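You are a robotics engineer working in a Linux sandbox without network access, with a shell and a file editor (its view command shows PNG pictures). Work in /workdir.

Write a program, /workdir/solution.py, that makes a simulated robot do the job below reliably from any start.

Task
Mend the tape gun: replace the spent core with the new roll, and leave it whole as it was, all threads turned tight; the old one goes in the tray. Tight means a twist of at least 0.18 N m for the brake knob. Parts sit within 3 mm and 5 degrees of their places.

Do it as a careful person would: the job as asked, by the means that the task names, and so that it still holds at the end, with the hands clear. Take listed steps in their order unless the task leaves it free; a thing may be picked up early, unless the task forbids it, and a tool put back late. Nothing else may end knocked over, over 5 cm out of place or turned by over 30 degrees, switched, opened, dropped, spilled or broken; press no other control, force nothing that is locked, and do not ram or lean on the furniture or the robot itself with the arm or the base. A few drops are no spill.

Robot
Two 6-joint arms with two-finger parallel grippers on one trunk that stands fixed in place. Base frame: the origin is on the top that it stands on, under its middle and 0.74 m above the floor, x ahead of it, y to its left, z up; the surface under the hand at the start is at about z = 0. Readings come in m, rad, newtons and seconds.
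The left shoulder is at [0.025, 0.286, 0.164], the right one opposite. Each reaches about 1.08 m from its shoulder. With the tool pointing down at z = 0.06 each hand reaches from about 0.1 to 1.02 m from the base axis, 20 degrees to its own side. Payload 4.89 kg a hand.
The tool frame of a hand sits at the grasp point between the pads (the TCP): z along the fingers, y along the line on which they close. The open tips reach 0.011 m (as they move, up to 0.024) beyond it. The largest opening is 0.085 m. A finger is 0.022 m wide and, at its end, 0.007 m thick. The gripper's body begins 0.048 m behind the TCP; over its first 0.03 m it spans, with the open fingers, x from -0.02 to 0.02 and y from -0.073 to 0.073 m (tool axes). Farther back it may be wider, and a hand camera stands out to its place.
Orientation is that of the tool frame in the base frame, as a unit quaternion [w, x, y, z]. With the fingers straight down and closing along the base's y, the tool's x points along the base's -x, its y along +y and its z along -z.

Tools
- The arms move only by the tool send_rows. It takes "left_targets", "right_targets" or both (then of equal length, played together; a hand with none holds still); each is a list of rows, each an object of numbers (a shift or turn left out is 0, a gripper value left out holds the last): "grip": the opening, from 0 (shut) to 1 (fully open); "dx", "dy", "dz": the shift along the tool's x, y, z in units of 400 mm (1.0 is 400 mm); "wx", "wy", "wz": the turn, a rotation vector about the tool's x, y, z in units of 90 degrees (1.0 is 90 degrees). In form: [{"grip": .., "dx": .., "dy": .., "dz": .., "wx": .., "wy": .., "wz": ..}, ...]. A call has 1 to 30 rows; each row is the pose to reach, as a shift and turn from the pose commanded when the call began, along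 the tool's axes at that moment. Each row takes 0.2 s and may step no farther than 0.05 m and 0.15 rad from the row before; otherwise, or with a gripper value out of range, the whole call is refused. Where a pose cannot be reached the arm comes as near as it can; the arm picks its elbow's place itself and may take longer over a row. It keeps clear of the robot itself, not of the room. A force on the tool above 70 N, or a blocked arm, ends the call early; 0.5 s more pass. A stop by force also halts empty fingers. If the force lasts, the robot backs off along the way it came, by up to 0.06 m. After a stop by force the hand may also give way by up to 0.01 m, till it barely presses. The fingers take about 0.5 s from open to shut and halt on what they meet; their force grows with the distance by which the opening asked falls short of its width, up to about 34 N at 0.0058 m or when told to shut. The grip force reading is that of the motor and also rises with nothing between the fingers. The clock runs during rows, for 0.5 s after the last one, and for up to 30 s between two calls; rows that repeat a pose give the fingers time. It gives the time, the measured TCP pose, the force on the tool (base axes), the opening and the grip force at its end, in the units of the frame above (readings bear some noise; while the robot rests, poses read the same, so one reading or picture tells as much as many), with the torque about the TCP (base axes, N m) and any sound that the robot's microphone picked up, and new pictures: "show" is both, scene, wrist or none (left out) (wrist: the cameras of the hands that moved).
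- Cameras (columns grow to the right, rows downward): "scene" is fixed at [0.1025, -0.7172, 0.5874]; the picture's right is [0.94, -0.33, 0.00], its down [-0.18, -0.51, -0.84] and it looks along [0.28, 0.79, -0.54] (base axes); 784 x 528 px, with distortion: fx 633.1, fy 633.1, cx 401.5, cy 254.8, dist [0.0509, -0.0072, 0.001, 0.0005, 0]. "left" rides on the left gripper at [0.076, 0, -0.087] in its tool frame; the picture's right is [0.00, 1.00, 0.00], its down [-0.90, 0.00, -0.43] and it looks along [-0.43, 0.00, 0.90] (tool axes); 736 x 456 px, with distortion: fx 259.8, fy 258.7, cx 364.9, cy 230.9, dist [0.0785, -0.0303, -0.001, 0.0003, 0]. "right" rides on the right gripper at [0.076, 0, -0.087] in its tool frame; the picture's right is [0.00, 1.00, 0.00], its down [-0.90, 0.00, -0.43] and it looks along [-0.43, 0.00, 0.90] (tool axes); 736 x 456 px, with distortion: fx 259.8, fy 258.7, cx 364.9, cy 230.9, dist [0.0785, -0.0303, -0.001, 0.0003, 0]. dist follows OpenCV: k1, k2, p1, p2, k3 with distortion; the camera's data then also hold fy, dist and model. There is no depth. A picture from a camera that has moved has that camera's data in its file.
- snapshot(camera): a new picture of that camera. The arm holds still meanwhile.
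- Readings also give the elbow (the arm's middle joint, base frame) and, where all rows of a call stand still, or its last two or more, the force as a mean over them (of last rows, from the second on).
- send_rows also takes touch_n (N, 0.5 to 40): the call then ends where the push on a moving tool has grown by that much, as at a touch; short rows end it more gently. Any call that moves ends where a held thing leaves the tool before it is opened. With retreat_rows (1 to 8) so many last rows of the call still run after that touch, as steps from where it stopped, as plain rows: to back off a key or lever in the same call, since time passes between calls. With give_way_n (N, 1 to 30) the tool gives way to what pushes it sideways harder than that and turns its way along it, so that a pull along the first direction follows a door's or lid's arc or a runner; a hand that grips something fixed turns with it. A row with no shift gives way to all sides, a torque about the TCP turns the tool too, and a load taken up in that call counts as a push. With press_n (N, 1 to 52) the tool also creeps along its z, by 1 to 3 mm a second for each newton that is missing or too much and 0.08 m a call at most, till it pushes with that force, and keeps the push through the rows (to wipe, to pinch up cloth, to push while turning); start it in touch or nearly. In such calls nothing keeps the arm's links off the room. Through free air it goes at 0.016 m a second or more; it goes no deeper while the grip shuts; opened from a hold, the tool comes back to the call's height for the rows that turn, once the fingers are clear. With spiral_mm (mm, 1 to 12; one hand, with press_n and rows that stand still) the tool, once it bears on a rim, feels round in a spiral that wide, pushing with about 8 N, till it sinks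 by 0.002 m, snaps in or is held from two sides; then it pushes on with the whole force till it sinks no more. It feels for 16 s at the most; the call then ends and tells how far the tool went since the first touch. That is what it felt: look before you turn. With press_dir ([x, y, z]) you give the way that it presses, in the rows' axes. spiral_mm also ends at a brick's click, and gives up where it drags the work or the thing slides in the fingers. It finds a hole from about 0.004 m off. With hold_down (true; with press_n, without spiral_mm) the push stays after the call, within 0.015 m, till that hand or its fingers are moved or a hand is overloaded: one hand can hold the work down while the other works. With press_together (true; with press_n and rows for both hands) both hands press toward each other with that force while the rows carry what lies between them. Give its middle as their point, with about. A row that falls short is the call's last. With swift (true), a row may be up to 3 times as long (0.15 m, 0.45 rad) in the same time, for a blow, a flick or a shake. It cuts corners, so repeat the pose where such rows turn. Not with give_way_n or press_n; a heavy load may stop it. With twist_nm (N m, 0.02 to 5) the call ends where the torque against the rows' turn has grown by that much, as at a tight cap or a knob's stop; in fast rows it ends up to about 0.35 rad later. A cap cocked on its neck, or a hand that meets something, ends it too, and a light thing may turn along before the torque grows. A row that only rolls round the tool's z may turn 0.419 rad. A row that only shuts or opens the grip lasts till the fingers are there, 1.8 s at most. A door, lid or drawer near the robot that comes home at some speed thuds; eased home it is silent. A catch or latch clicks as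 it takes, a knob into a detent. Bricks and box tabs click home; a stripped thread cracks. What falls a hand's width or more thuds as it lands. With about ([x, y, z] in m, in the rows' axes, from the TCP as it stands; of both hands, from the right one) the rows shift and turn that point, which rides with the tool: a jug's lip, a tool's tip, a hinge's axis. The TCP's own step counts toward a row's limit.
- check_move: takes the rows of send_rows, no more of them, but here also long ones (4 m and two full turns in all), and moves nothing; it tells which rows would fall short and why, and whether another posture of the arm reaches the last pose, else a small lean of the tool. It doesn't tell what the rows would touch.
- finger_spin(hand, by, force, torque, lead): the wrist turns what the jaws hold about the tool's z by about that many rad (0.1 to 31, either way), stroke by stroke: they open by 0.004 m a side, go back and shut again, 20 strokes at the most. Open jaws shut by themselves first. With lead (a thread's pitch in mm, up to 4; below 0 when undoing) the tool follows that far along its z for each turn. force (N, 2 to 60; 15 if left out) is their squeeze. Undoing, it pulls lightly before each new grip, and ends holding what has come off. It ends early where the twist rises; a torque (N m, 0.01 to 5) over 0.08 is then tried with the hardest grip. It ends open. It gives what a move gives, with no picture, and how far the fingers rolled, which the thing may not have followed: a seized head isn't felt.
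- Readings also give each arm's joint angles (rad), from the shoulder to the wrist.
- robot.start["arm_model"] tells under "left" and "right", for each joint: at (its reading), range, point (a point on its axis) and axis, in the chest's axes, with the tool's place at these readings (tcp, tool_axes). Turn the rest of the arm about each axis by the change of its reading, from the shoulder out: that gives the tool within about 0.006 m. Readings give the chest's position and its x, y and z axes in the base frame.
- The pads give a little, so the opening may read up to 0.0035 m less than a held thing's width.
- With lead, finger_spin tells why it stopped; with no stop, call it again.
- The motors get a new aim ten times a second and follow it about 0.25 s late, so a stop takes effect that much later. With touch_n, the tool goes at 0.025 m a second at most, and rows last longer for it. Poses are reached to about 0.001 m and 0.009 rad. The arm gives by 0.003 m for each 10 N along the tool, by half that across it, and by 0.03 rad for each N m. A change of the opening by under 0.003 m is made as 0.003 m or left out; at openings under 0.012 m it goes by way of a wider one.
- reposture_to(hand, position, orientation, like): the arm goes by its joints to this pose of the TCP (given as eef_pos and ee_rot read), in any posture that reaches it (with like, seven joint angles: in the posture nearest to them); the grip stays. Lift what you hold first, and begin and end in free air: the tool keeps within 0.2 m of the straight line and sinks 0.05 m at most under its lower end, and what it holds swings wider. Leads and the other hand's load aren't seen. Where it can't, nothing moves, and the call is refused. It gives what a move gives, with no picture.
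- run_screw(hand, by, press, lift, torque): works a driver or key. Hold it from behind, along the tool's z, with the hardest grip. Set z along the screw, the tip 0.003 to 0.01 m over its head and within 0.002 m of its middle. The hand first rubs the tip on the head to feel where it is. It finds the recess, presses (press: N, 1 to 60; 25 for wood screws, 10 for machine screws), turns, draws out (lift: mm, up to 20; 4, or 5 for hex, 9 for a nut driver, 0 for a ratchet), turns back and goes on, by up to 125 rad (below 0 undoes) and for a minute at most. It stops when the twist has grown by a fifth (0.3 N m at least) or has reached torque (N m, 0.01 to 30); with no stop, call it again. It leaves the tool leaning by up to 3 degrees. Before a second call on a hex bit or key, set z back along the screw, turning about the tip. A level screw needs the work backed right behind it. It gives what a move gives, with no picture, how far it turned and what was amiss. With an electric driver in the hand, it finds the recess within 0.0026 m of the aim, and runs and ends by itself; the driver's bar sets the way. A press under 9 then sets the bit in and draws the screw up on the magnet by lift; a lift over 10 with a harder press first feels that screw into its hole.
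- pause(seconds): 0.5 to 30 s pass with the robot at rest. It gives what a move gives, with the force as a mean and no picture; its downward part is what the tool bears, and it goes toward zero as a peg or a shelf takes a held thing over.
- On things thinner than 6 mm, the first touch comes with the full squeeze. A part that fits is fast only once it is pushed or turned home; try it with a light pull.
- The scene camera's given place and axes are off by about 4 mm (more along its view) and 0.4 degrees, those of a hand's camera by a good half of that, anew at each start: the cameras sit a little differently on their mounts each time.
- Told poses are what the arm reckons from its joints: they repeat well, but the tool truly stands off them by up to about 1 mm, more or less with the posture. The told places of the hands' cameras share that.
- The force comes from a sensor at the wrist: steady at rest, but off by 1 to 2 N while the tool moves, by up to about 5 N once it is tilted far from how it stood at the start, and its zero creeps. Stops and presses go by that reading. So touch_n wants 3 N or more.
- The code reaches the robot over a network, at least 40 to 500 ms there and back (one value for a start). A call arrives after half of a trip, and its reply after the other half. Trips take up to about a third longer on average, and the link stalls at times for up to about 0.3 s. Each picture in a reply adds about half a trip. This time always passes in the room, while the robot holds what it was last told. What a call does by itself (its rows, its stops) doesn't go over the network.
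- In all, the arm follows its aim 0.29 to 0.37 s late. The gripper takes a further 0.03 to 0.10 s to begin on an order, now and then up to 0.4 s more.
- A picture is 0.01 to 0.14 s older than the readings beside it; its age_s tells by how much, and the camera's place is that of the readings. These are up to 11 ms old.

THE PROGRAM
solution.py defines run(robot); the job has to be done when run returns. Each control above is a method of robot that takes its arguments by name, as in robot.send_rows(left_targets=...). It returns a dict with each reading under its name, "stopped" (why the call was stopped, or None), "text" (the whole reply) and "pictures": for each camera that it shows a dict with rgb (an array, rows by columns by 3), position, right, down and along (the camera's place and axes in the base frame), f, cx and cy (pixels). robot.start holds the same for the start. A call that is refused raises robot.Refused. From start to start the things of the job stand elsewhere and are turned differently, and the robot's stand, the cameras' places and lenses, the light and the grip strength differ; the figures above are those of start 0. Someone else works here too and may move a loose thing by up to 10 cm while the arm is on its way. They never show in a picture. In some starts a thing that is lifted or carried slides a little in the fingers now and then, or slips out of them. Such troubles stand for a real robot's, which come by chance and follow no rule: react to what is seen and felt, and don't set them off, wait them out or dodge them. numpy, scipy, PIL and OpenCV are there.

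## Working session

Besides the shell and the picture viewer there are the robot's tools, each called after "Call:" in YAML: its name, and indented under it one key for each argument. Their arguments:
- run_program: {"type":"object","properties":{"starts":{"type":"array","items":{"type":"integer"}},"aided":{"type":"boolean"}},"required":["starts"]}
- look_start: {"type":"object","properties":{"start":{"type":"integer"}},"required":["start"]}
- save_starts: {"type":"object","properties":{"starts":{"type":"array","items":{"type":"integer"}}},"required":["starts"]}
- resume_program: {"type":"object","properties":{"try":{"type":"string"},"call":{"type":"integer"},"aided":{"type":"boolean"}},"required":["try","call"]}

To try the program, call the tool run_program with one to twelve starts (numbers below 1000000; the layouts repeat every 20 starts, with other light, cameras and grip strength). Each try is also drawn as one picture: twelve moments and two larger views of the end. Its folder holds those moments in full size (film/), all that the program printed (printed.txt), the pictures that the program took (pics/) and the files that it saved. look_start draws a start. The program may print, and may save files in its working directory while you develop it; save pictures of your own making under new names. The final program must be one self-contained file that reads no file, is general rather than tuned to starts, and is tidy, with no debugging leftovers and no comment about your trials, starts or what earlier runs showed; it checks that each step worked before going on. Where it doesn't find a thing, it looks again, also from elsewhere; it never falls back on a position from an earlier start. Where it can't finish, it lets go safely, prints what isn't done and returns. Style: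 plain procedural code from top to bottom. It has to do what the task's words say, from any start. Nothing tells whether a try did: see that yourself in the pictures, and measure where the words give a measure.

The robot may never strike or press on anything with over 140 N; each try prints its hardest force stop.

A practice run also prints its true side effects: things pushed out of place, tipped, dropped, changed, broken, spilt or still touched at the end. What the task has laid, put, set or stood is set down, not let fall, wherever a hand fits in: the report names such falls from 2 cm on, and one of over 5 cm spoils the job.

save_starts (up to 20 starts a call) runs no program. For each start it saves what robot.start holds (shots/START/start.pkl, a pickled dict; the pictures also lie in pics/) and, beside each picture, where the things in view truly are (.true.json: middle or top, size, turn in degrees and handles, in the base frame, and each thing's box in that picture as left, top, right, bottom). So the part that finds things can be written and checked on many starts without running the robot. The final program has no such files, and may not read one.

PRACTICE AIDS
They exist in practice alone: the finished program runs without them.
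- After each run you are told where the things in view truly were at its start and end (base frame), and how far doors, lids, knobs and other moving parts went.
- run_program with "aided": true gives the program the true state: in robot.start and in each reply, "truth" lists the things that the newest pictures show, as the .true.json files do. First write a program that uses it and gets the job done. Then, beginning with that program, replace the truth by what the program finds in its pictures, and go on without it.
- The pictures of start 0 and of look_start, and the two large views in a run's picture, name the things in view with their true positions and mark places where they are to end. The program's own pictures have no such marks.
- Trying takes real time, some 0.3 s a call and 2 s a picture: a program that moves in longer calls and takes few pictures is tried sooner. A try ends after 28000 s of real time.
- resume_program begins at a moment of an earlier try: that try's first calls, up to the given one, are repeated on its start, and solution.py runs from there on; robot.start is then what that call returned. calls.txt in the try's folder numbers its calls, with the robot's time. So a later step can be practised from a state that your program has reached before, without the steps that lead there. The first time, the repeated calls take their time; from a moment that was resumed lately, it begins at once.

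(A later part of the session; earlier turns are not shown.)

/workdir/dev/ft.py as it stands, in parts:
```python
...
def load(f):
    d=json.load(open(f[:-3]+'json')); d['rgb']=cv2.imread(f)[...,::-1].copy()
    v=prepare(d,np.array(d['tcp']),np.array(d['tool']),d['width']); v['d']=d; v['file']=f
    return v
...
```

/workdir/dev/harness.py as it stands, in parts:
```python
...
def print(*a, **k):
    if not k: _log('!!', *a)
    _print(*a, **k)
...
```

```bash
cd /workdir; sed -n '/> unscrew/,/> set_down/p' runs/014_start104/log.txt | cut -c1-150 | head -90
```

```text
 > unscrew()
  . #22 48s l [241.6 152.0 219.8] [11.6 -0.1 -0.1] F[0.1 0.2 -0.4] T[-0.02 0.04 -0.03] w64.3  
  . #23 50s l [222.7 28.7 120.2] [11.5 2.6 -11.7] F[-0.2 0.7 -0.2] T[-0.07 0.01 -0.03] w64.3  
  . #24 54s l [242.4 32.2 40.0] [11.5 2.3 -11.6] F[0.0 0.6 0.1] T[-0.08 0.02 -0.04] w64.3 {'touch_n': 6} 
  . #25 56s l [242.5 32.1 40.4] [11.5 2.3 -11.6] F[0.5 0.1 1.0] T[-0.07 0.03 -0.05] w36.9  
  . #26 58s r [408.2 19.3 134.9] [0.2 -0.1 -0.0] F[-0.3 0.0 -0.4] T[0.01 -0.04 0.00] w68.0  
  . #27 snap v009
  . #28 61s r [408.1 19.3 134.7] [80.0 -0.0 -0.2] F[-0.2 -0.2 -0.6] T[0.04 -0.03 -0.01] w68.0  
  . #29 snap v010
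  = near() knob [408.6 20.1 87.0] h0.0 t0.0 q0.71 
  = measure(knob) [408.6 20.1 87.0] h0.0 t0.0 q0.71 TRUE [408 20 88] y81 t0 
  . #30 65s r [408.5 20.5 135.0] [-105.1 -0.0 0.3] F[-0.1 0.4 -0.2] T[-0.06 -0.03 0.01] w42.0  
  . #31 67s r [408.4 20.3 132.4] [-105.0 -0.0 0.3] F[-0.1 0.5 0.0] T[-0.07 -0.02 0.00] w42.0  
  . #32 68s r [408.4 20.3 132.4] [-105.0 -0.0 0.3] F[-0.2 0.2 -0.1] T[-0.03 -0.03 0.00] w42.0  
  . #33 70s r [408.7 20.6 106.7] [-105.0 -0.0 0.3] F[-0.3 -0.1 0.0] T[0.02 -0.04 0.00] w42.0 {'touch_n': 8} 
  . #34 73s r [408.7 20.6 106.7] [-105.0 0.0 0.3] F[-1.3 -0.3 1.2] T[0.04 0.02 0.08] w29.1  
  . #35 77s r [408.9 20.9 107.4] [182.7 0.2 -0.1] F[-0.3 0.3 0.6] T[-0.10 -0.01 -0.03] w29.1  
  . #36 78s r [408.8 20.9 107.4] [182.7 0.2 -0.1] F[0.0 0.4 -0.3] T[-0.06 -0.01 -0.01] w41.3  
  . #37 83s r [408.7 20.7 107.1] [-104.7 -0.0 0.3] F[0.3 0.3 0.0] T[-0.04 0.04 0.00] w41.3  
  . #38 84s r [408.2 19.6 107.0] [-104.6 -0.0 0.3] F[0.4 0.3 0.1] T[-0.03 0.06 0.00] w41.3  
  . #39 86s r [408.8 20.3 107.2] [-105.1 -0.4 -0.3] F[0.0 0.0 0.3] T[0.02 0.01 0.00] w41.3  
  . #40 88s r [408.8 20.3 107.2] [-105.1 -0.4 -0.3] F[0.2 0.1 0.2] T[0.00 0.03 0.00] w41.3 {'touch_n': 8} 
  . #41 89s r [408.5 20.4 107.4] [-105.1 -0.3 0.0] F[-1.2 0.4 0.7] T[0.04 0.14 0.03] w29.1  
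  . #42 94s r [408.7 20.1 108.3] [182.7 0.1 -0.1] F[-0.5 0.3 0.3] T[0.06 -0.05 -0.04] w28.8  
  . #43 95s r [409.2 19.5 108.3] [182.7 -0.2 -0.5] F[-0.2 0.3 -0.1] T[-0.03 -0.02 -0.01] w40.8  
  . #44 99s r [409.0 19.4 108.0] [-105.1 -0.1 -0.1] F[-0.2 0.4 -0.4] T[-0.04 -0.02 -0.01] w40.8  
  . #45 101s r [408.4 20.2 108.1] [-105.0 0.1 0.4] F[0.1 0.1 -0.3] T[-0.02 0.01 -0.01] w40.8  
  . #46 102s r [408.4 20.2 108.0] [-105.0 0.1 0.4] F[0.4 0.2 -0.3] T[-0.02 0.05 0.00] w40.8 {'touch_n': 8} 
  . #47 104s r [408.5 20.2 108.2] [-105.0 0.2 0.3] F[0.0 -0.3 0.8] T[0.01 -0.04 0.00] w28.8  
  . #48 108s r [408.1 20.7 109.2] [183.1 0.1 0.2] F[0.4 0.2 0.1] T[-0.02 0.03 -0.04] w28.8  
  . #49 110s r [408.0 20.7 109.2] [183.1 0.1 0.2] F[-0.1 0.3 0.0] T[-0.03 0.00 -0.01] w40.8  
  . #50 114s r [408.0 20.7 108.9] [-105.0 0.1 0.4] F[0.0 0.1 -0.1] T[-0.01 0.01 -0.01] w40.8  
  . #51 116s r [408.9 20.3 108.8] [-105.0 -0.3 -0.0] F[-0.4 0.0 -0.2] T[0.01 -0.05 0.00] w40.8  
  . #52 118s r [408.9 20.3 108.8] [-105.0 -0.2 0.0] F[-0.1 0.0 -0.3] T[0.01 0.00 0.00] w40.8 {'touch_n': 8} 
  . #53 119s r [408.6 20.3 109.0] [-105.0 -0.2 0.0] F[-1.6 0.2 -0.1] T[0.00 -0.02 0.00] w28.8  
  . #54 123s r [408.6 20.3 109.9] [183.0 -0.1 0.2] F[-2.9 1.0 0.6] T[0.01 0.01 -0.02] w28.8  
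  . #55 125s r [408.6 20.3 109.8] [183.1 -0.1 0.2] F[-0.1 0.1 -0.3] T[-0.02 0.00 0.00] w40.8  
  . #56 129s r [408.5 20.3 109.5] [-105.0 -0.1 0.2] F[0.0 0.2 -0.3] T[-0.03 0.01 -0.02] w40.8  
  . #57 131s r [408.4 20.2 109.5] [-105.0 0.3 -0.0] F[0.2 0.3 -0.6] T[-0.04 0.02 -0.02] w40.8  
  . #58 132s r [408.4 20.2 109.5] [-105.0 0.3 -0.0] F[0.3 0.3 -0.3] T[-0.04 0.05 -0.02] w40.8 {'touch_n': 8} 
  . #59 134s r [408.3 20.2 109.7] [-105.0 0.3 -0.0] F[-0.1 0.1 0.1] T[0.04 0.05 -0.01] w28.8  
  . #60 138s r [408.5 19.9 110.6] [183.0 0.2 0.0] F[-2.7 1.3 0.4] T[0.00 -0.05 -0.03] w28.8  
  . #61 140s r [408.3 19.8 112.1] [183.0 0.2 -0.2] F[-2.8 0.8 -5.8] T[0.10 0.00 -0.01] w28.8  
  . #62 141s r [408.5 19.8 110.9] [183.0 0.5 0.1] F[-3.6 0.7 -1.7] T[0.15 0.13 -0.04] w28.8  
  . #63 143s r [408.9 19.9 111.2] [183.0 0.1 -0.1] F[-0.1 0.2 -0.2] T[-0.02 -0.01 -0.02] w40.8  
  . #64 147s r [408.8 19.8 110.7] [-105.0 -0.2 0.0] F[0.3 0.2 -0.2] T[-0.02 0.04 -0.01] w40.8  
  . #65 149s r [408.8 19.8 110.8] [-104.9 -0.1 -0.1] F[0.3 0.0 -0.1] T[0.01 0.04 -0.01] w40.8  
  . #66 150s r [408.8 19.8 110.8] [-104.9 -0.1 -0.1] F[0.2 0.0 -0.4] T[0.00 0.03 -0.01] w40.8 {'touch_n': 8} 
  . #67 152s r [408.0 20.4 111.0] [-104.9 -0.1 -0.1] F[0.0 -0.3 0.9] T[-0.03 0.05 -0.02] w28.4  
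  . #68 156s r [407.9 19.9 111.5] [183.1 -0.0 0.1] F[-2.2 1.8 -0.3] T[0.04 0.05 -0.03] w28.4  
  . #69 158s r [407.8 19.9 112.7] [183.1 -0.1 -0.0] F[-2.2 1.3 -5.3] T[0.02 -0.03 -0.03] w28.4  
  . #70 160s r [408.1 20.5 111.9] [183.1 -0.0 0.3] F[-4.2 -0.4 0.8] T[0.01 0.11 0.00] w28.4  
  . #71 162s r [408.1 20.6 111.8] [183.2 -0.0 0.2] F[0.5 -0.2 -0.3] T[0.03 0.06 -0.01] w40.8  
  . #72 166s r [408.4 20.2 111.4] [-105.2 -0.1 0.1] F[0.1 0.6 0.0] T[-0.09 0.03 0.00] w40.8  
  . #73 168s r [409.2 19.4 111.4] [-105.2 0.1 0.1] F[0.0 0.6 0.2] T[-0.09 0.00 0.00] w40.8  
  . #74 169s r [408.3 19.9 112.2] [-105.2 -0.3 -0.4] F[0.0 0.0 -0.3] T[-0.01 0.00 0.00] w40.8  
  . #75 171s r [408.3 19.9 112.1] [-105.2 -0.3 -0.4] F[0.0 0.3 -0.2] T[-0.05 -0.01 0.00] w40.8 {'touch_n': 8} 
  . #76 172s r [408.0 20.0 112.3] [-105.2 -0.3 -0.2] F[-2.1 0.6 0.9] T[-0.02 0.00 0.00] w28.8  
  . #77 176s r [407.6 20.5 113.4] [183.0 -0.1 -0.1] F[-2.4 2.6 0.4] T[-0.03 0.12 -0.04] w28.4  
  . #78 179s r [407.6 20.5 114.2] [183.0 -0.1 -0.2] F[-2.5 0.4 -4.8] T[0.04 0.04 0.02] w28.4  
  . #79 180s r [407.8 20.5 113.2] [183.0 0.0 -0.0] F[-3.0 0.9 -0.1] T[-0.02 0.14 0.00] w28.4  
  . #80 182s r [408.6 19.8 113.2] [183.0 -0.2 -0.3] F[0.1 0.2 -0.4] T[-0.03 0.00 -0.01] w40.8  
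  . #81 186s r [408.8 20.2 113.6] [-105.0 -0.1 -0.2] F[0.3 0.1 -0.2] T[-0.02 0.04 -0.01] w40.8  
  . #82 188s r [408.8 20.2 113.6] [-105.0 0.2 0.1] F[0.5 0.0 -0.4] T[0.00 0.07 -0.01] w40.8  
  . #83 189s r [408.8 20.2 113.6] [-105.0 0.2 0.1] F[0.4 0.0 -0.4] T[0.00 0.06 0.00] w40.8 {'touch_n': 8} 
  . #84 191s r [408.5 20.3 113.5] [-105.0 0.2 0.1] F[-1.3 0.2 2.5] T[0.05 0.14 -0.01] w28.4  
  . #85 195s r [408.3 21.0 114.2] [182.7 -0.2 -0.0] F[-0.1 -0.3 -0.1] T[0.05 0.06 -0.01] w28.4  
  . #86 197s r [408.0 21.2 117.2] [182.7 -0.2 -0.0] F[0.5 -0.1 -0.7] T[0.00 0.07 -0.02] w28.4  
  . #87 199s r [408.0 21.3 121.0] [182.7 -0.2 -0.0] F[0.2 0.1 -0.9] T[0.00 0.02 -0.02] w28.4  
 = free_spot(knob) [447.4 -80.4 0.0] 
 > set_down()
```

```bash
cd /workdir; sed -n '/> screw_on/,$p' runs/014_start102/log.txt | cut -c1-220 | head -120
```

```text
> screw_on()
 > start_knob()
  > lay_out(knob)
   . #210 428s r [444.9 -87.2 135.2] [0.2 0.0 -0.0] F[-0.7 0.6 0.2] T[-0.08 -0.09 0.02] w67.7  
   . #211 snap v041
   . #212 431s r [444.7 -86.9 134.9] [80.3 0.0 -0.0] F[-0.5 0.2 0.1] T[-0.03 -0.05 0.03] w67.7  
   . #213 snap v042
   = near() knob [444.0 -87.3 18.0] h0.0 t0.0 q0.90 
   = measure(knob) [444.0 -87.3 18.0] h0.0 t0.0 q0.90 TRUE [444 -86 18] y-161 t0 
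  . #214 436s l [242.4 161.2 221.4] [7.3 -0.4 0.2] F[-0.2 0.3 -0.3] T[-0.05 -0.03 0.00] w64.1  
  . #215 438s l [222.9 38.2 122.4] [7.1 1.1 -11.8] F[0.4 0.4 -0.7] T[-0.08 0.04 -0.02] w64.1  
  . #216 442s l [242.2 40.8 42.0] [7.1 1.0 -11.8] F[0.3 -0.1 -0.6] T[0.00 0.01 0.00] w64.1 {'touch_n': 6} 
  . #217 445s l [242.0 40.9 42.3] [7.1 1.0 -11.9] F[0.5 -0.1 -0.7] T[-0.01 0.12 0.05] w36.7  
  . #218 447s r [407.6 16.0 134.7] [80.2 -0.2 0.0] F[-0.5 -0.4 0.1] T[0.08 -0.10 0.02] w67.7  
  . #219 snap v043
  . #220 450s r [407.7 15.8 134.6] [0.2 -0.1 -0.0] F[-0.5 0.2 -0.1] T[-0.01 -0.07 0.03] w67.7  
  . #221 snap v044
  = search() gun with disc [408.9 16.4 -0.0] h76.9 t0.0 q0.71 TRUE [340 72 50] y77 t0 
  > pick(knob)
   . #222 454s r [444.2 -86.7 135.2] [77.2 0.3 -0.0] F[-0.6 0.2 0.5] T[-0.03 -0.09 0.02] w46.8  
   . #223 456s r [444.1 -86.9 72.0] [77.2 0.3 -0.0] F[-0.4 -0.3 0.4] T[0.07 -0.06 0.04] w46.8  
   . #224 snap v045
   = near() knob [444.1 -87.2 18.0] h0.0 t0.0 q0.91 
   . #225 458s r [444.0 -87.0 72.0] [77.1 0.3 0.1] F[-0.1 -0.1 0.3] T[0.05 -0.03 0.04] w46.8  
   . #226 461s r [444.3 -86.7 37.0] [77.1 0.3 0.1] F[-0.1 0.2 0.0] T[-0.01 -0.03 0.02] w46.8 {'touch_n': 5} 
   . #227 463s r [444.3 -86.7 37.2] [77.1 0.3 0.1] F[-0.5 0.3 0.6] T[-0.01 -0.09 0.02] w30.1  
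  . #228 465s r [444.3 -87.3 131.7] [77.1 0.3 0.1] F[-0.7 0.0 -0.5] T[0.03 -0.09 0.00] w30.1  
  . #229 470s r [408.9 16.7 131.3] [183.0 -0.0 0.2] F[-0.6 0.0 0.4] T[0.02 -0.13 0.02] w30.1  
  . #230 471s r [408.9 16.4 125.3] [182.9 -0.0 0.2] F[-0.8 0.6 0.5] T[-0.06 -0.11 0.01] w30.1  
  . #231 snap v046
  = search() knob [412.3 16.7 109.8] h-177.1 t6.8 q0.80 TRUE [409 17 106] y-55 t1 
  = has_slid() False expected [408.8 16.4 106.3] h105.9 t0.2 
  . #232 473s r [409.0 16.4 125.4] [182.9 -0.0 0.2] F[-0.9 0.2 -0.1] T[-0.01 -0.14 0.02] w30.1  
  . #233 475s r [409.3 16.5 113.9] [182.9 0.1 0.2] F[-0.5 1.0 0.9] T[-0.06 -0.11 0.03] w30.1 {'touch_n': 4} stopped in row 1 (right hand): TOUCH; the commanded pose now lies on the row's line, as far along as the tool go
  . #234 479s r [409.7 16.8 112.9] [-104.7 -0.1 0.1] F[-1.0 -0.6 4.1] T[0.05 -0.07 0.04] w30.1 {'press_n': 4, 'twist_nm': 0.12} 
  . #235 481s r [409.6 16.8 112.9] [-104.7 -0.1 0.1] F[-0.6 -0.1 0.1] T[0.01 -0.11 0.02] w41.6  
 . #236 482s r [409.0 16.6 133.9] [-104.7 -0.1 0.1] F[-0.6 0.0 -0.3] T[-0.01 -0.09 0.02] w41.6  
 . #237 487s r [409.0 16.6 134.0] [0.2 0.0 -0.1] F[-0.3 0.2 -0.1] T[-0.02 -0.06 0.02] w68.8  
 . #238 snap v047
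 . #239 490s r [409.0 16.7 133.8] [80.2 0.1 0.1] F[-0.5 0.4 -0.1] T[-0.02 -0.08 0.02] w68.8  
 . #240 snap v048
 = near() knob [409.4 16.0 93.9] h178.4 t0.1 q0.85 
 = measure(knob) [409.4 16.0 93.7] h178.3 t3.4 q0.85 TRUE [409 17 94] y17 t0 
 . #241 493s r [408.9 15.8 134.1] [183.2 0.3 -0.1] F[-0.7 0.5 -0.2] T[-0.06 -0.11 0.02] w42.8  
 . #242 494s r [409.0 15.9 133.0] [183.1 0.3 -0.1] F[-0.7 0.2 0.0] T[0.00 -0.11 0.02] w42.8  
 . #243 496s r [409.0 15.8 133.0] [183.1 0.3 -0.1] F[-0.7 0.4 0.0] T[-0.03 -0.12 0.02] w42.8  
 . #244 497s r [408.9 15.7 134.1] [183.1 -0.2 -0.2] F[-0.5 0.5 0.1] T[-0.05 -0.08 0.00] w42.8  
 . #245 499s r [408.9 15.7 112.3] [183.1 -0.2 -0.2] F[-0.9 0.4 0.1] T[-0.05 -0.13 0.03] w42.8 {'touch_n': 8} 
 . #246 502s r [409.1 16.1 112.9] [183.1 -0.1 -0.0] F[-0.3 0.4 0.0] T[-0.01 -0.16 0.03] w30.1  
 . #247 506s r [409.0 15.9 112.0] [-104.9 0.0 -0.0] F[-0.3 0.3 1.5] T[-0.10 -0.02 0.06] w30.1 {'press_n': 3, 'twist_nm': 0.12} 
 . #248 507s r [409.0 15.9 111.9] [-104.8 0.0 -0.0] F[-0.2 0.0 0.6] T[0.00 -0.05 0.03] w42.8  
 . #249 511s r [408.9 16.0 111.5] [182.9 -0.1 -0.1] F[-0.4 0.2 -0.4] T[0.02 -0.06 0.02] w42.8  
 . #250 513s r [409.1 16.0 111.3] [182.9 -0.1 -0.1] F[-0.4 0.2 -0.7] T[0.00 -0.06 0.03] w42.8  
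 . #251 514s r [409.9 16.3 112.1] [182.7 -0.1 -0.1] F[-1.0 0.5 -0.3] T[-0.04 -0.14 0.03] w42.8  
 . #252 515s r [409.9 16.4 112.2] [182.7 -0.1 -0.1] F[-0.7 0.2 -0.3] T[-0.01 -0.09 0.03] w42.8 {'touch_n': 8} 
 . #253 517s r [409.8 16.4 112.4] [182.7 0.0 -0.1] F[-1.7 -0.1 2.1] T[0.00 -0.14 0.01] w30.1  
 . #254 521s r [409.8 16.4 111.5] [-105.4 0.3 0.0] F[-1.7 2.9 2.2] T[0.01 -0.12 0.05] w30.1 {'press_n': 3, 'twist_nm': 0.12} 
 . #255 522s r [409.7 16.5 110.2] [-105.0 -0.2 -0.1] F[-0.3 -0.1 0.0] T[0.03 -0.06 0.02] w41.6  
 . #256 527s r [409.6 16.2 110.2] [183.0 -0.1 0.1] F[-0.3 -0.1 0.1] T[0.03 -0.06 0.01] w41.6  
 . #257 528s r [409.7 16.2 110.3] [182.9 -0.1 0.1] F[-0.3 0.2 -0.5] T[-0.02 -0.06 0.01] w41.6  
 . #258 529s r [409.4 15.1 111.3] [182.9 -0.1 0.1] F[-0.3 0.3 -0.2] T[-0.02 -0.06 0.00] w41.6 {'touch_n': 8} 
 . #259 531s r [409.3 15.7 111.6] [182.9 -0.0 0.1] F[-0.8 2.7 0.4] T[0.04 -0.08 -0.01] w30.1  
 . #260 535s r [409.4 15.7 110.3] [-105.1 0.0 -0.0] F[-0.2 0.9 0.3] T[-0.08 -0.06 0.05] w30.1 {'press_n': 3, 'twist_nm': 0.12} 
 . #261 537s r [409.4 15.7 110.3] [-105.0 0.2 -0.0] F[-0.2 0.0 0.1] T[0.01 -0.07 0.02] w41.6  
 . #262 541s r [409.4 15.8 109.8] [182.9 -0.1 0.2] F[-0.3 0.7 -0.3] T[-0.08 -0.07 0.01] w41.6  
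 . #263 542s r [409.4 15.7 109.9] [182.6 -0.1 0.3] F[-0.5 0.5 -0.2] T[-0.06 -0.10 0.01] w41.6  
 . #264 544s r [409.4 15.7 109.9] [183.2 0.1 -0.2] F[-0.6 0.6 -0.4] T[-0.08 -0.09 0.04] w41.6  
 . #265 545s r [409.4 15.7 109.8] [183.2 0.1 -0.2] F[-0.7 0.3 -0.3] T[-0.03 -0.11 0.03] w41.6 {'touch_n': 8} 
 . #266 547s r [409.3 15.9 110.3] [183.2 0.1 -0.2] F[-1.3 0.7 2.1] T[-0.02 -0.08 0.00] w30.1  
 . #267 551s r [409.1 15.9 109.5] [-105.0 0.1 0.1] F[-0.7 0.8 0.6] T[0.02 -0.11 0.04] w30.1 {'press_n': 3, 'twist_nm': 0.12} 
 . #268 552s r [409.1 15.9 109.4] [-104.8 -0.1 0.1] F[-0.9 0.3 0.2] T[-0.03 -0.17 0.02] w42.8  
 . #269 556s r [409.2 16.0 109.1] [183.1 0.1 0.1] F[-0.6 0.1 -0.3] T[0.00 -0.11 0.02] w42.8  
 . #270 558s r [409.2 16.0 109.2] [183.0 0.1 0.1] F[-0.7 0.5 -0.3] T[-0.07 -0.12 0.01] w42.8  
 . #271 560s r [409.2 16.1 108.2] [182.9 0.1 0.1] F[-0.2 0.2 -0.1] T[-0.02 -0.05 0.01] w42.8 {'touch_n': 8} 
 . #272 562s r [409.2 16.4 108.4] [182.9 0.3 -0.2] F[-0.6 0.3 -0.1] T[-0.07 -0.10 0.02] w30.1  
 . #273 567s r [409.1 16.1 107.5] [-105.0 0.0 -0.0] F[0.3 0.4 2.2] T[-0.01 -0.05 0.05] w30.1 {'press_n': 3, 'twist_nm': 0.12} 
 . #274 568s r [409.2 16.3 106.3] [-105.0 0.0 -0.0] F[-0.3 0.3 0.1] T[-0.04 -0.08 0.02] w42.8  
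 . #275 572s r [409.4 16.4 106.7] [182.9 0.1 0.0] F[-0.4 0.5 -0.1] T[-0.05 -0.07 0.02] w42.8  
 . #276 574s r [409.9 15.8 106.4] [182.6 0.2 0.0] F[-0.7 0.6 -0.2] T[-0.08 -0.13 0.04] w42.8  
 . #277 575s r [409.8 15.5 108.4] [182.6 0.2 0.0] F[-0.4 0.3 0.0] T[-0.02 -0.06 0.04] w42.8 {'touch_n': 8} 
 . #278 577s r [409.7 15.9 108.9] [182.6 0.3 0.0] F[-1.7 0.0 4.0] T[-0.23 -0.10 -0.01] w30.1  
 . #279 581s r [409.5 16.2 107.7] [-105.4 0.1 0.1] F[-0.9 0.4 2.9] T[-0.04 -0.13 0.05] w30.1 {'press_n': 3, 'twist_nm': 0.12} 
 . #280 583s r [410.0 15.4 106.7] [-105.0 0.1 0.1] F[-0.6 0.6 0.3] T[-0.05 -0.11 0.02] w42.8  
 . #281 587s r [409.9 15.9 107.1] [182.7 0.0 -0.2] F[-0.4 0.6 0.0] T[-0.06 -0.08 0.02] w42.8  
 . #282 588s r [409.5 16.9 107.2] [182.7 0.0 -0.2] F[-0.4 0.1 -0.2] T[0.00 -0.10 0.03] w42.8  
 . #283 590s r [409.0 15.3 107.2] [183.2 0.0 -0.2] F[-0.1 0.5 -0.5] T[-0.07 -0.06 0.02] w42.8  
 . #284 591s r [409.0 15.3 107.2] [183.2 0.0 -0.2] F[-0.1 0.8 -0.2] T[-0.10 -0.05 0.01] w42.8 {'touch_n': 8} 
 . #285 593s r [408.9 15.9 107.6] [183.2 0.1 -0.2] F[-0.5 1.3 2.1] T[-0.09 -0.04 0.03] w30.1  
 . #286 596s r [409.4 15.7 106.9] [45.8 0.0 -0.1] F[-0.7 0.8 -0.2] T[-0.05 -0.11 -0.19] w28.4 {'press_n': 3, 'twist_nm': 0.12} stopped in row 9 (right hand): the torque grew by the amount asked; the commanded pose is now
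 . #287 597s r [409.4 15.8 106.9] [47.6 0.0 -0.1] F[-0.2 0.3 -0.1] T[-0.01 -0.05 0.01] w40.9  
 . #288 601s r [409.5 15.9 106.6] [110.1 -0.2 -0.3] F[-0.5 -0.1 -0.4] T[0.04 -0.09 0.01] w40.9  
 . #289 602s r [409.2 15.7 105.4] [110.0 0.3 0.1] F[-0.3 0.1 -0.5] T[0.00 -0.08 0.02] w40.9  
 . #290 616s r [409.0 15.1 105.5] [87.1 -0.1 -0.1] F[0.0 -0.1 -0.3] T[0.04 -0.02 0.00] w43.9 {'hand': 'right', 'by': 4.0, 'force': 20, 'torque': 0.38, 'lead': 1.25} fingers rolled: 0.279 | strokes: 2 | stopped: the twist
 . #291 617s r [408.7 14.9 135.5] [87.1 -0.1 -0.1] F[-0.2 -0.1 -0.1] T[0.03 -0.06 -0.02] w43.9  
 . #292 619s r [409.5 16.0 135.1] [79.7 -0.1 -0.1] F[-1.0 0.0 0.0] T[0.02 -0.16 0.01] w68.0  
 . #293 snap v049
 . #294 622s r [409.5 16.0 134.9] [-0.1 -0.2 0.1] F[-0.3 -0.2 0.1] T[0.04 -0.07 0.01] w68.0  
 . #295 snap v050
 = near() knob [409.7 15.0 87.0] h0.0 t0.0 q0.77 
 = measure(knob) [409.7 15.0 87.0] h0.0 t0.0 q0.77 TRUE [409 16 87] y-88 t0 
 . #296 624s l [241.8 40.9 42.1] [6.8 0.9 -11.9] F[0.8 0.0 -0.9] T[0.01 0.10 0.00] w64.1  
 . #297 626s l [221.5 42.2 163.0] [6.8 0.9 -11.9] F[0.4 0.1 -1.2] T[-0.02 0.01 -0.01] w64.1  
 . #298 631s l [361.0 622.0 337.1] [-0.2 -0.7 -0.1] F[0.4 -0.4 -0.7] T[0.05 0.05 0.00] w64.1  
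> back_off()
 . #299 632s r [409.5 16.0 134.9] [-0.0 -0.2 0.1] F[0.2 -0.2 -0.5] T[0.04 -0.01 0.00] w79.9  
 . #300 634s r [409.1 15.8 220.1] [0.0 -0.2 -0.0] F[-0.4 0.3 -0.3] T[-0.02 -0.09 -0.01] w79.9  
!! The tape gun is reloaded.
```

View /workdir/runs/014_start105/film.png

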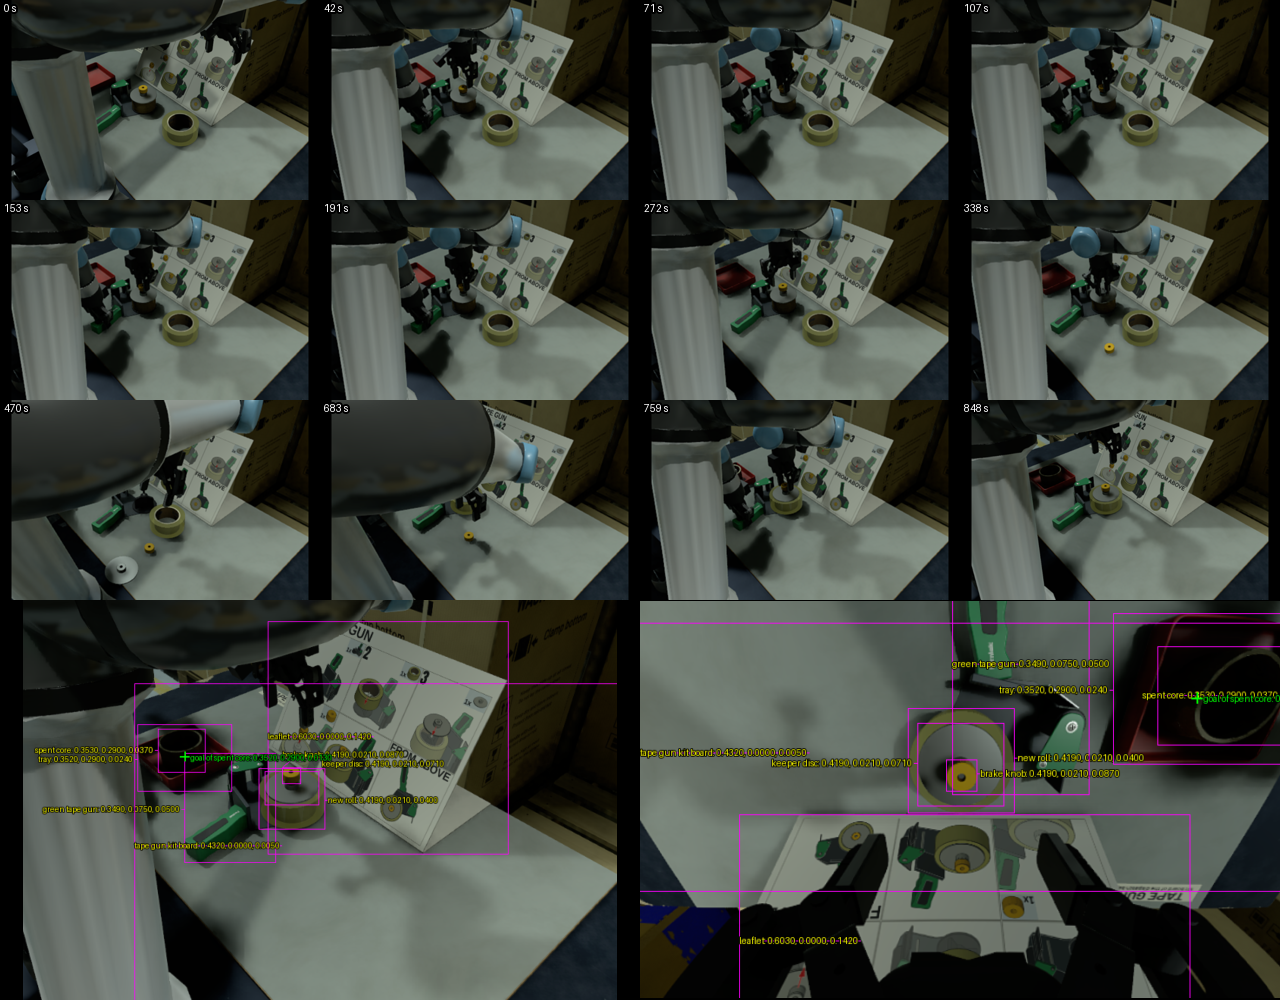

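```bash
cd /workdir; cat runs/014_start105/printed.txt; grep -n -E "!!|= search|= measure|slip_on|spiral" runs/014_start105/log.txt | cut -c1-200
```

```text
Trying to take the knob off: the knob does not come off.
Trying to put the spent core in the tray: the core slipped out of the fingers.
Trying to put the new roll on: the roll is no longer where it was.
Trying to screw the knob back tight: the knob slipped out of the fingers.
The tape gun is reloaded.
11: = search() gun with knob [405.3 21.3 0.0] h80.4 t0.0 q0.78 TRUE [335 71 50] y80 t0 1.6cpu
12: = search() tray [351.6 288.7 -0.0] h91.3 t0.0 q0.71 TRUE [352 290 24] y-90 t0 
13: = search() roll [411.2 -157.1 33.0] h0.0 t0.0 q0.79 TRUE [412 -159 33] y-145 t0 
28: = search() leaflet [508.5 -2.2 -0.0] h0.2 t0.0 q0.42  
35: = measure(knob) [407.9 19.6 87.0] h-0.0 t0.0 q0.74 TRUE [407 20 87] y80 t0 
46:  = measure(knob) [408.7 20.8 87.0] h-0.0 t0.0 q0.74 TRUE [408 21 88] y81 t0 
167:!! Trying to take the knob off: the knob does not come off.
180: = measure(knob) [408.9 21.3 94.5] h-177.0 t3.2 q0.81 TRUE [408 22 95] y77 t0 
191:  = measure(knob) [408.9 21.1 94.8] h-177.1 t3.2 q0.82 TRUE [408 22 95] y77 t0 
217: = measure(knob) [291.6 -150.6 18.0] h0.0 t0.0 q0.84 TRUE [291 -150 18] y57 t0 
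224: = measure(disc) [408.8 21.5 70.8] h0.0 t0.0 q0.77 TRUE [408 22 71] y81 t0 
248: = measure(disc) [188.8 -151.1 16.5] h-0.0 t0.0 q0.60 TRUE [188 -151 17] y81 t0 
254: = search() tray [353.1 289.4 -0.0] h90.3 t0.0 q0.66 TRUE [352 290 24] y-90 t0 
260: = measure(core) [408.9 21.3 39.5] h0.0 t0.0 q0.83 TRUE [408 22 40] y81 t0 
272:!! Trying to put the spent core in the tray: the core slipped out of the fingers.
282: = search() tray [353.1 289.5 -0.0] h90.1 t0.0 q0.66 TRUE [352 290 24] y-90 t0 
292: = measure(core) [398.9 10.6 101.6] h-0.1 t0.4 q0.13 TRUE [410 22 40] y80 t0 
303:  = search() core [409.1 21.5 39.2] h0.6 t4.6 q0.89 TRUE [410 22 40] y80 t0 20.3cpu
309: = measure(core) [410.8 21.0 39.5] h0.0 t0.0 q0.83 TRUE [410 22 40] y80 t0 
331: = search() tray [352.9 289.0 -0.0] h90.2 t0.0 q0.68 TRUE [352 290 24] y-90 t0 
333: = measure(core) [353.7 290.2 37.1] h-0.1 t0.7 q0.79 TRUE [353 290 37] y81 t0 
341:  = measure(roll) [413.0 -159.5 33.0] h0.0 t0.0 q0.84 TRUE [412 -159 33] y-145 t0 
346: = search() gun bare [411.5 21.5 0.0] h82.6 t0.0 q0.58 TRUE [337 71 50] y82 t0 
352:!! Trying to put the new roll on: the roll is no longer where it was.
363:  = measure(roll) [401.3 -146.6 30.8] h0.0 t1.6 q0.08 TRUE [404 -106 33] y-145 t0 
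373:   = search() roll [404.1 -107.1 32.8] h0.2 t0.6 q0.82 TRUE [404 -106 33] y-145 t0 31.2cpu
379:  = measure(roll) [404.8 -106.8 33.0] h0.0 t0.0 q0.83 TRUE [404 -106 33] y-145 t0 
384: = search() gun bare [411.8 21.8 0.0] h82.6 t0.0 q0.61 TRUE [337 71 50] y82 t0 
394: > slip_on(roll)
399:  = search() roll [411.8 20.7 95.2] h82.8 t0.5 q0.73 TRUE [411 21 95] y-144 t0 
411: = search() gun with core [413.4 21.8 -0.0] h82.7 t0.0 q0.75 TRUE [338 70 50] y82 t0 
413: = measure(roll) [413.3 21.8 39.5] h-0.0 t0.0 q0.84 TRUE [412 22 40] y-143 t0 
421:  = measure(disc) [188.7 -151.1 16.5] h-0.0 t0.0 q0.65 TRUE [188 -151 17] y81 t0 
426: = search() gun with core [413.2 21.8 -0.0] h82.9 t0.0 q0.75 TRUE [338 70 50] y82 t0 
436: > slip_on(disc)
441:  = search() disc [412.9 21.6 108.7] h82.8 t0.2 q0.76 TRUE [412 22 108] y81 t0 
446:  . #349 590s r [418.8 20.3 90.5] [82.7 0.2 -0.3] F[1.5 3.3 6.4] T[-0.11 0.14 -0.04] w26.0 {'press_n': 6, 'spiral_mm': 5} the right tool went since the first touch: [0.0053, -0.0019, -0.0023]
455: = search() gun with disc [419.0 18.7 -0.0] h77.1 t0.0 q0.71 TRUE [349 75 50] y77 t0 
457: = measure(disc) [418.7 19.0 70.8] h-0.0 t0.0 q0.75 TRUE [418 19 71] y78 t0 
466:   = measure(knob) [291.5 -150.4 18.0] h0.0 t0.0 q0.86 TRUE [291 -150 18] y57 t0 
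475:  = search() gun with disc [419.8 19.4 -0.0] h77.6 t0.0 q0.65 TRUE [349 75 50] y78 t0 
486:!! Trying to screw the knob back tight: the knob slipped out of the fingers.
501:   = measure(knob) [331.0 -81.4 112.0] h36.7 t0.6 q0.07 TRUE [320 -112 18] y50 t0 
511:    = search() knob [321.0 -112.8 17.7] h-0.2 t1.0 q0.85 TRUE [320 -112 18] y50 t0 56.6cpu
517:   = measure(knob) [321.1 -112.8 18.0] h0.0 t0.0 q0.87 TRUE [320 -112 18] y50 t0 
526:  = search() gun with disc [419.5 20.2 -0.0] h78.2 t0.0 q0.65 TRUE [349 75 50] y78 t0 
539:  = search() knob [419.0 19.6 106.4] h-177.2 t6.2 q0.70 TRUE [418 20 106] y154 t1 
552: = measure(knob) [419.8 20.8 94.6] h176.8 t3.4 q0.82 TRUE [419 22 94] y-138 t0 
607: = measure(knob) [420.1 21.1 87.0] h0.0 t0.0 q0.77 TRUE [419 21 87] y63 t0 
614:!! The tape gun is reloaded.
```

```bash
cd /workdir; python - <<'E'
import json,glob
for s in (0,5,9):
    f=glob.glob(f'shots/{s}/pics/*scene.true.json')
    for t in json.load(open(f[0])) if isinstance(json.load(open(f[0])),list) else json.load(open(f[0]))['things']: print(s,{k:v for k,v in t.items() if k!='box'})
E
sed -n 426,457p runs/014_start105/log.txt | cut -c1-200; grep -n -B14 -A6 spiral runs/014_start102/log.txt | cut -c1-200
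```

```text
0 {'name': 'new roll', 'centre': [0.256, -0.267, 0.033], 'size': [0.116, 0.116, 0.048], 'yaw': 105.0, 'tilt': 0, 'foot_top_z': [0.009, 0.057]}
0 {'name': 'keeper disc', 'centre': [0.407, -0.03, 0.071], 'size': [0.094, 0.094, 0.015], 'yaw': 80.0, 'tilt': 0, 'foot_top_z': [0.063, 0.078]}
0 {'name': 'brake knob', 'centre': [0.407, -0.03, 0.087], 'size': [0.03, 0.029, 0.018], 'yaw': 80.0, 'tilt': 0, 'foot_top_z': [0.078, 0.096]}
0 {'name': 'spent core', 'centre': [0.407, -0.03, 0.04], 'size': [0.085, 0.085, 0.048], 'yaw': 80.0, 'tilt': 0, 'foot_top_z': [0.015, 0.064]}
0 {'name': 'reload scrap', 'top': [0.352, 0.24, 0.013], 'size': [0.144, 0.134], 'yaw': -90.0}
0 {'name': 'leaflet', 'centre': [0.603, -0.05, 0.142], 'size': [0.42, 0.193, 0.265], 'yaw': -90.0, 'tilt': 0, 'foot_top_z': [0.009, 0.274]}
0 {'name': 'tray', 'centre': [0.352, 0.24, 0.024], 'size': [0.15, 0.14, 0.03], 'yaw': -90.0, 'tilt': 0, 'foot_top_z': [0.009, 0.039]}
0 {'name': 'green tape gun', 'centre': [0.335, 0.021, 0.05], 'size': [0.165, 0.248, 0.082], 'yaw': 80.0, 'tilt': 0, 'foot_top_z': [0.009, 0.091]}
0 {'name': 'tape gun kit board', 'centre': [0.432, -0.05, 0.005], 'size': [0.9, 0.54, 0.009], 'yaw': -90.0, 'tilt': 0, 'foot_top_z': [0.0, 0.009]}
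5 {'name': 'new roll', 'centre': [0.412, -0.159, 0.033], 'size': [0.116, 0.116, 0.048], 'yaw': -145.0, 'tilt': 0, 'foot_top_z': [0.009, 0.057]}
5 {'name': 'keeper disc', 'centre': [0.407, 0.02, 0.071], 'size': [0.094, 0.094, 0.015], 'yaw': 80.0, 'tilt': 0, 'foot_top_z': [0.063, 0.078]}
5 {'name': 'brake knob', 'centre': [0.407, 0.02, 0.087], 'size': [0.03, 0.029, 0.018], 'yaw': 80.0, 'tilt': 0, 'foot_top_z': [0.078, 0.096]}
5 {'name': 'spent core', 'centre': [0.407, 0.02, 0.04], 'size': [0.085, 0.085, 0.048], 'yaw': 80.0, 'tilt': 0, 'foot_top_z': [0.015, 0.064]}
5 {'name': 'reload scrap', 'top': [0.352, 0.29, 0.013], 'size': [0.144, 0.134], 'yaw': -90.0}
5 {'name': 'leaflet', 'centre': [0.603, 0.0, 0.142], 'size': [0.42, 0.193, 0.265], 'yaw': -90.0, 'tilt': 0, 'foot_top_z': [0.009, 0.274]}
5 {'name': 'tape gun kit board', 'centre': [0.432, 0.0, 0.005], 'size': [0.9, 0.54, 0.009], 'yaw': -90.0, 'tilt': 0, 'foot_top_z': [0.0, 0.009]}
5 {'name': 'green tape gun', 'centre': [0.335, 0.071, 0.05], 'size': [0.165, 0.248, 0.082], 'yaw': 80.0, 'tilt': 0, 'foot_top_z': [0.009, 0.091]}
5 {'name': 'tray', 'centre': [0.352, 0.29, 0.024], 'size': [0.15, 0.14, 0.03], 'yaw': -90.0, 'tilt': 0, 'foot_top_z': [0.009, 0.039]}
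9 {'name': 'new roll', 'centre': [0.259, -0.257, 0.033], 'size': [0.116, 0.116, 0.048], 'yaw': -22.0, 'tilt': 0, 'foot_top_z': [0.009, 0.057]}
9 {'name': 'keeper disc', 'centre': [0.407, -0.08, 0.071], 'size': [0.094, 0.094, 0.015], 'yaw': 80.0, 'tilt': 0, 'foot_top_z': [0.063, 0.078]}
9 {'name': 'brake knob', 'centre': [0.407, -0.08, 0.087], 'size': [0.03, 0.029, 0.018], 'yaw': 80.0, 'tilt': 0, 'foot_top_z': [0.078, 0.096]}
9 {'name': 'spent core', 'centre': [0.407, -0.08, 0.04], 'size': [0.085, 0.085, 0.048], 'yaw': 80.0, 'tilt': 0, 'foot_top_z': [0.015, 0.064]}
9 {'name': 'reload scrap', 'top': [0.352, 0.19, 0.013], 'size': [0.144, 0.134], 'yaw': -90.0}
9 {'name': 'leaflet', 'centre': [0.603, -0.1, 0.142], 'size': [0.42, 0.193, 0.265], 'yaw': -90.0, 'tilt': 0, 'foot_top_z': [0.009, 0.274]}
9 {'name': 'tray', 'centre': [0.352, 0.19, 0.024], 'size': [0.15, 0.14, 0.03], 'yaw': -90.0, 'tilt': 0, 'foot_top_z': [0.009, 0.039]}
9 {'name': 'green tape gun', 'centre': [0.335, -0.029, 0.05], 'size': [0.165, 0.248, 0.082], 'yaw': 80.0, 'tilt': 0, 'foot_top_z': [0.009, 0.091]}
9 {'name': 'tape gun kit board', 'centre': [0.432, -0.1, 0.005], 'size': [0.9, 0.54, 0.009], 'yaw': -90.0, 'tilt': 0, 'foot_top_z': [0.0, 0.009]}
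 = search() gun with core [413.2 21.8 -0.0] h82.9 t0.0 q0.75 TRUE [338 70 50] y82 t0 
 > pick(disc)
  . #335 554s r [187.8 -150.9 133.9] [82.8 0.2 0.1] F[-0.6 0.0 0.5] T[0.01 -0.10 0.00] w47.3  
  . #336 556s r [187.9 -150.7 71.4] [82.8 0.2 0.1] F[-0.3 -0.2 1.7] T[0.03 -0.05 -0.01] w47.3  
  . #337 snap v063
  = near() disc [188.3 -150.7 16.5] h-0.0 t0.0 q0.70 
  . #338 557s r [187.9 -150.7 71.5] [82.8 0.2 0.1] F[-0.4 0.1 1.3] T[-0.01 -0.06 -0.01] w47.3  
  . #339 558s r [188.6 -150.2 73.6] [82.8 0.2 0.1] F[-0.6 -0.2 1.6] T[0.03 -0.11 -0.02] w47.3  
  . #340 560s r [188.3 -150.3 38.1] [82.8 0.2 0.1] F[-0.1 -0.5 1.5] T[0.07 -0.03 0.00] w47.3 {'touch_n': 5} 
  . #341 561s r [188.2 -150.2 38.2] [82.8 -0.0 -0.2] F[0.1 -0.3 1.4] T[0.05 0.02 0.00] w26.0  
 > slip_on(disc)
  . #342 563s r [188.1 -150.6 132.4] [82.8 -0.0 -0.2] F[-0.1 0.0 0.5] T[0.00 -0.03 -0.02] w26.0  
  . #343 566s r [413.0 22.1 133.1] [82.8 -0.0 -0.2] F[-0.5 -0.3 0.8] T[0.03 -0.08 -0.01] w26.0  
  . #344 567s r [412.8 22.1 130.0] [82.8 -0.0 -0.2] F[-0.5 0.0 1.2] T[-0.01 -0.08 -0.01] w26.0  
  . #345 snap v064
  = search() disc [412.9 21.6 108.7] h82.8 t0.2 q0.76 TRUE [412 22 108] y81 t0 
  = has_slid() False expected [412.9 22.1 108.4] h-0.1 t0.2 
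  . #346 568s r [412.7 22.1 130.1] [82.8 -0.0 -0.2] F[-0.4 0.0 1.3] T[-0.01 -0.07 0.00] w26.0  
  . #347 570s r [413.6 21.4 129.9] [82.8 -0.0 -0.2] F[-0.1 0.4 1.0] T[-0.07 -0.03 -0.01] w26.0  
  . #348 571s r [413.3 22.1 118.5] [82.8 -0.0 -0.2] F[-0.6 -0.2 0.7] T[0.02 -0.09 -0.02] w26.0 {'touch_n': 5} stopped in row 1 (right hand): TOUCH; the commanded pose now lies on the row's line, as fa
  . #349 590s r [418.8 20.3 90.5] [82.7 0.2 -0.3] F[1.5 3.3 6.4] T[-0.11 0.14 -0.04] w26.0 {'press_n': 6, 'spiral_mm': 5} the right tool went since the first touch: [0.0053, -0.0019, -0.0023]
  . #350 592s r [418.1 19.7 90.2] [82.8 0.1 -0.1] F[0.0 1.3 2.0] T[0.03 -0.06 -0.02] w26.0 {'touch_n': 5} stopped in row 1 (right hand): TOUCH; the commanded pose now lies on the row's line, as far al
  . #351 593s r [417.9 18.8 90.2] [82.8 0.1 -0.1] F[0.4 0.4 1.5] T[-0.05 0.05 -0.01] w37.6  
  . #352 594s r [418.0 19.3 125.6] [82.8 0.2 -0.1] F[-0.8 0.2 0.8] T[-0.03 -0.14 -0.02] w37.6  
 . #353 595s r [417.7 19.4 135.0] [82.8 0.2 -0.1] F[-0.3 0.3 0.7] T[-0.04 -0.05 -0.03] w37.6  
 . #354 596s r [413.1 21.6 134.9] [80.2 0.1 -0.1] F[0.1 -0.6 0.9] T[0.09 -0.01 -0.01] w68.9  
 . #355 snap v065
 . #356 598s r [413.3 21.4 134.8] [0.3 0.2 0.2] F[0.6 -0.1 1.8] T[0.02 0.07 -0.01] w68.9  
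 . #357 snap v066
 = search() gun with disc [419.0 18.7 -0.0] h77.1 t0.0 q0.71 TRUE [349 75 50] y77 t0 
 = near() disc [420.0 19.2 68.6] h-0.1 t0.1 q0.72 
 = measure(disc) [418.7 19.0 70.8] h-0.0 t0.0 q0.75 TRUE [418 19 71] y78 t0 
250-  = near() disc [188.5 -106.9 16.5] h-0.0 t0.0 q0.85 
251-  . #191 378s r [188.3 -107.4 72.8] [81.8 -0.2 0.0] F[-1.2 0.1 0.4] T[-0.01 -0.16 0.03] w46.4  
252-  . #192 380s r [188.7 -107.3 38.0] [81.7 -0.2 0.0] F[-0.5 0.3 -0.3] T[-0.02 -0.09 0.04] w46.4 {'touch_n': 5} 
253-  . #193 382s r [188.6 -107.3 38.1] [81.7 -0.2 0.0] F[-0.7 0.6 0.2] T[-0.07 -0.12 0.03] w25.9  
254- > slip_on(disc)
255-  . #194 385s r [188.5 -107.6 133.0] [81.7 -0.2 0.0] F[-0.3 0.0 -0.7] T[0.01 -0.03 0.02] w25.9  
256-  . #195 388s r [409.0 20.6 132.6] [81.8 -0.2 0.0] F[-0.5 0.1 -0.5] T[-0.01 -0.08 0.02] w25.9  
257-  . #196 389s r [409.0 20.6 129.1] [81.8 -0.2 0.0] F[-0.4 -0.2 -0.1] T[0.02 -0.05 0.03] w25.9  
258-  . #197 snap v038
259-  = search() disc [409.5 20.8 107.4] h81.8 t0.3 q0.79 TRUE [409 21 108] y82 t0 
260-  = has_slid() False expected [409.0 20.5 107.6] h0.3 t0.2 
261-  . #198 392s r [409.0 20.6 129.1] [81.8 -0.2 0.0] F[-0.3 -0.1 -0.2] T[0.02 -0.04 0.03] w25.9  
262-  . #199 393s r [409.8 21.1 129.1] [81.7 -0.2 0.0] F[-0.6 0.5 0.1] T[-0.06 -0.08 0.02] w25.9  
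263-  . #200 395s r [410.1 20.2 118.2] [81.8 -0.2 0.0] F[-1.2 0.4 -0.6] T[-0.02 0.00 0.02] w25.9 {'touch_n': 5} stopped in row 1 (right hand): TOUCH; the commanded pose now lies on the row's line, as 
264:  . #201 415s r [407.0 15.6 90.2] [81.2 -0.1 -0.1] F[2.0 -2.9 4.0] T[0.03 -0.05 0.01] w25.9 {'press_n': 6, 'spiral_mm': 5} the right tool went since the first touch: [-0.0028, -0.0046, -0.0023]
265-  . #202 416s r [407.0 15.6 90.2] [81.2 -0.1 -0.1] F[-0.5 0.6 1.4] T[0.00 -0.13 0.01] w25.9 {'touch_n': 5} stopped in row 1 (right hand): TOUCH; the commanded pose now lies on the row's line, as f
266-  . #203 418s r [405.8 16.2 90.1] [81.2 -0.1 -0.1] F[0.2 -0.1 0.2] T[0.03 0.01 0.02] w37.6  
267-  . #204 419s r [405.4 16.0 125.1] [81.2 -0.1 -0.1] F[-0.6 0.0 -0.2] T[0.01 -0.10 0.00] w37.6  
268- . #205 420s r [405.5 16.1 135.7] [81.2 -0.1 -0.1] F[-0.8 0.0 -0.6] T[0.03 -0.13 0.00] w37.6  
269- . #206 422s r [409.5 20.3 135.1] [80.3 -0.1 -0.1] F[-1.0 0.1 -0.1] T[-0.01 -0.17 0.01] w67.7  
270- . #207 snap v039
```

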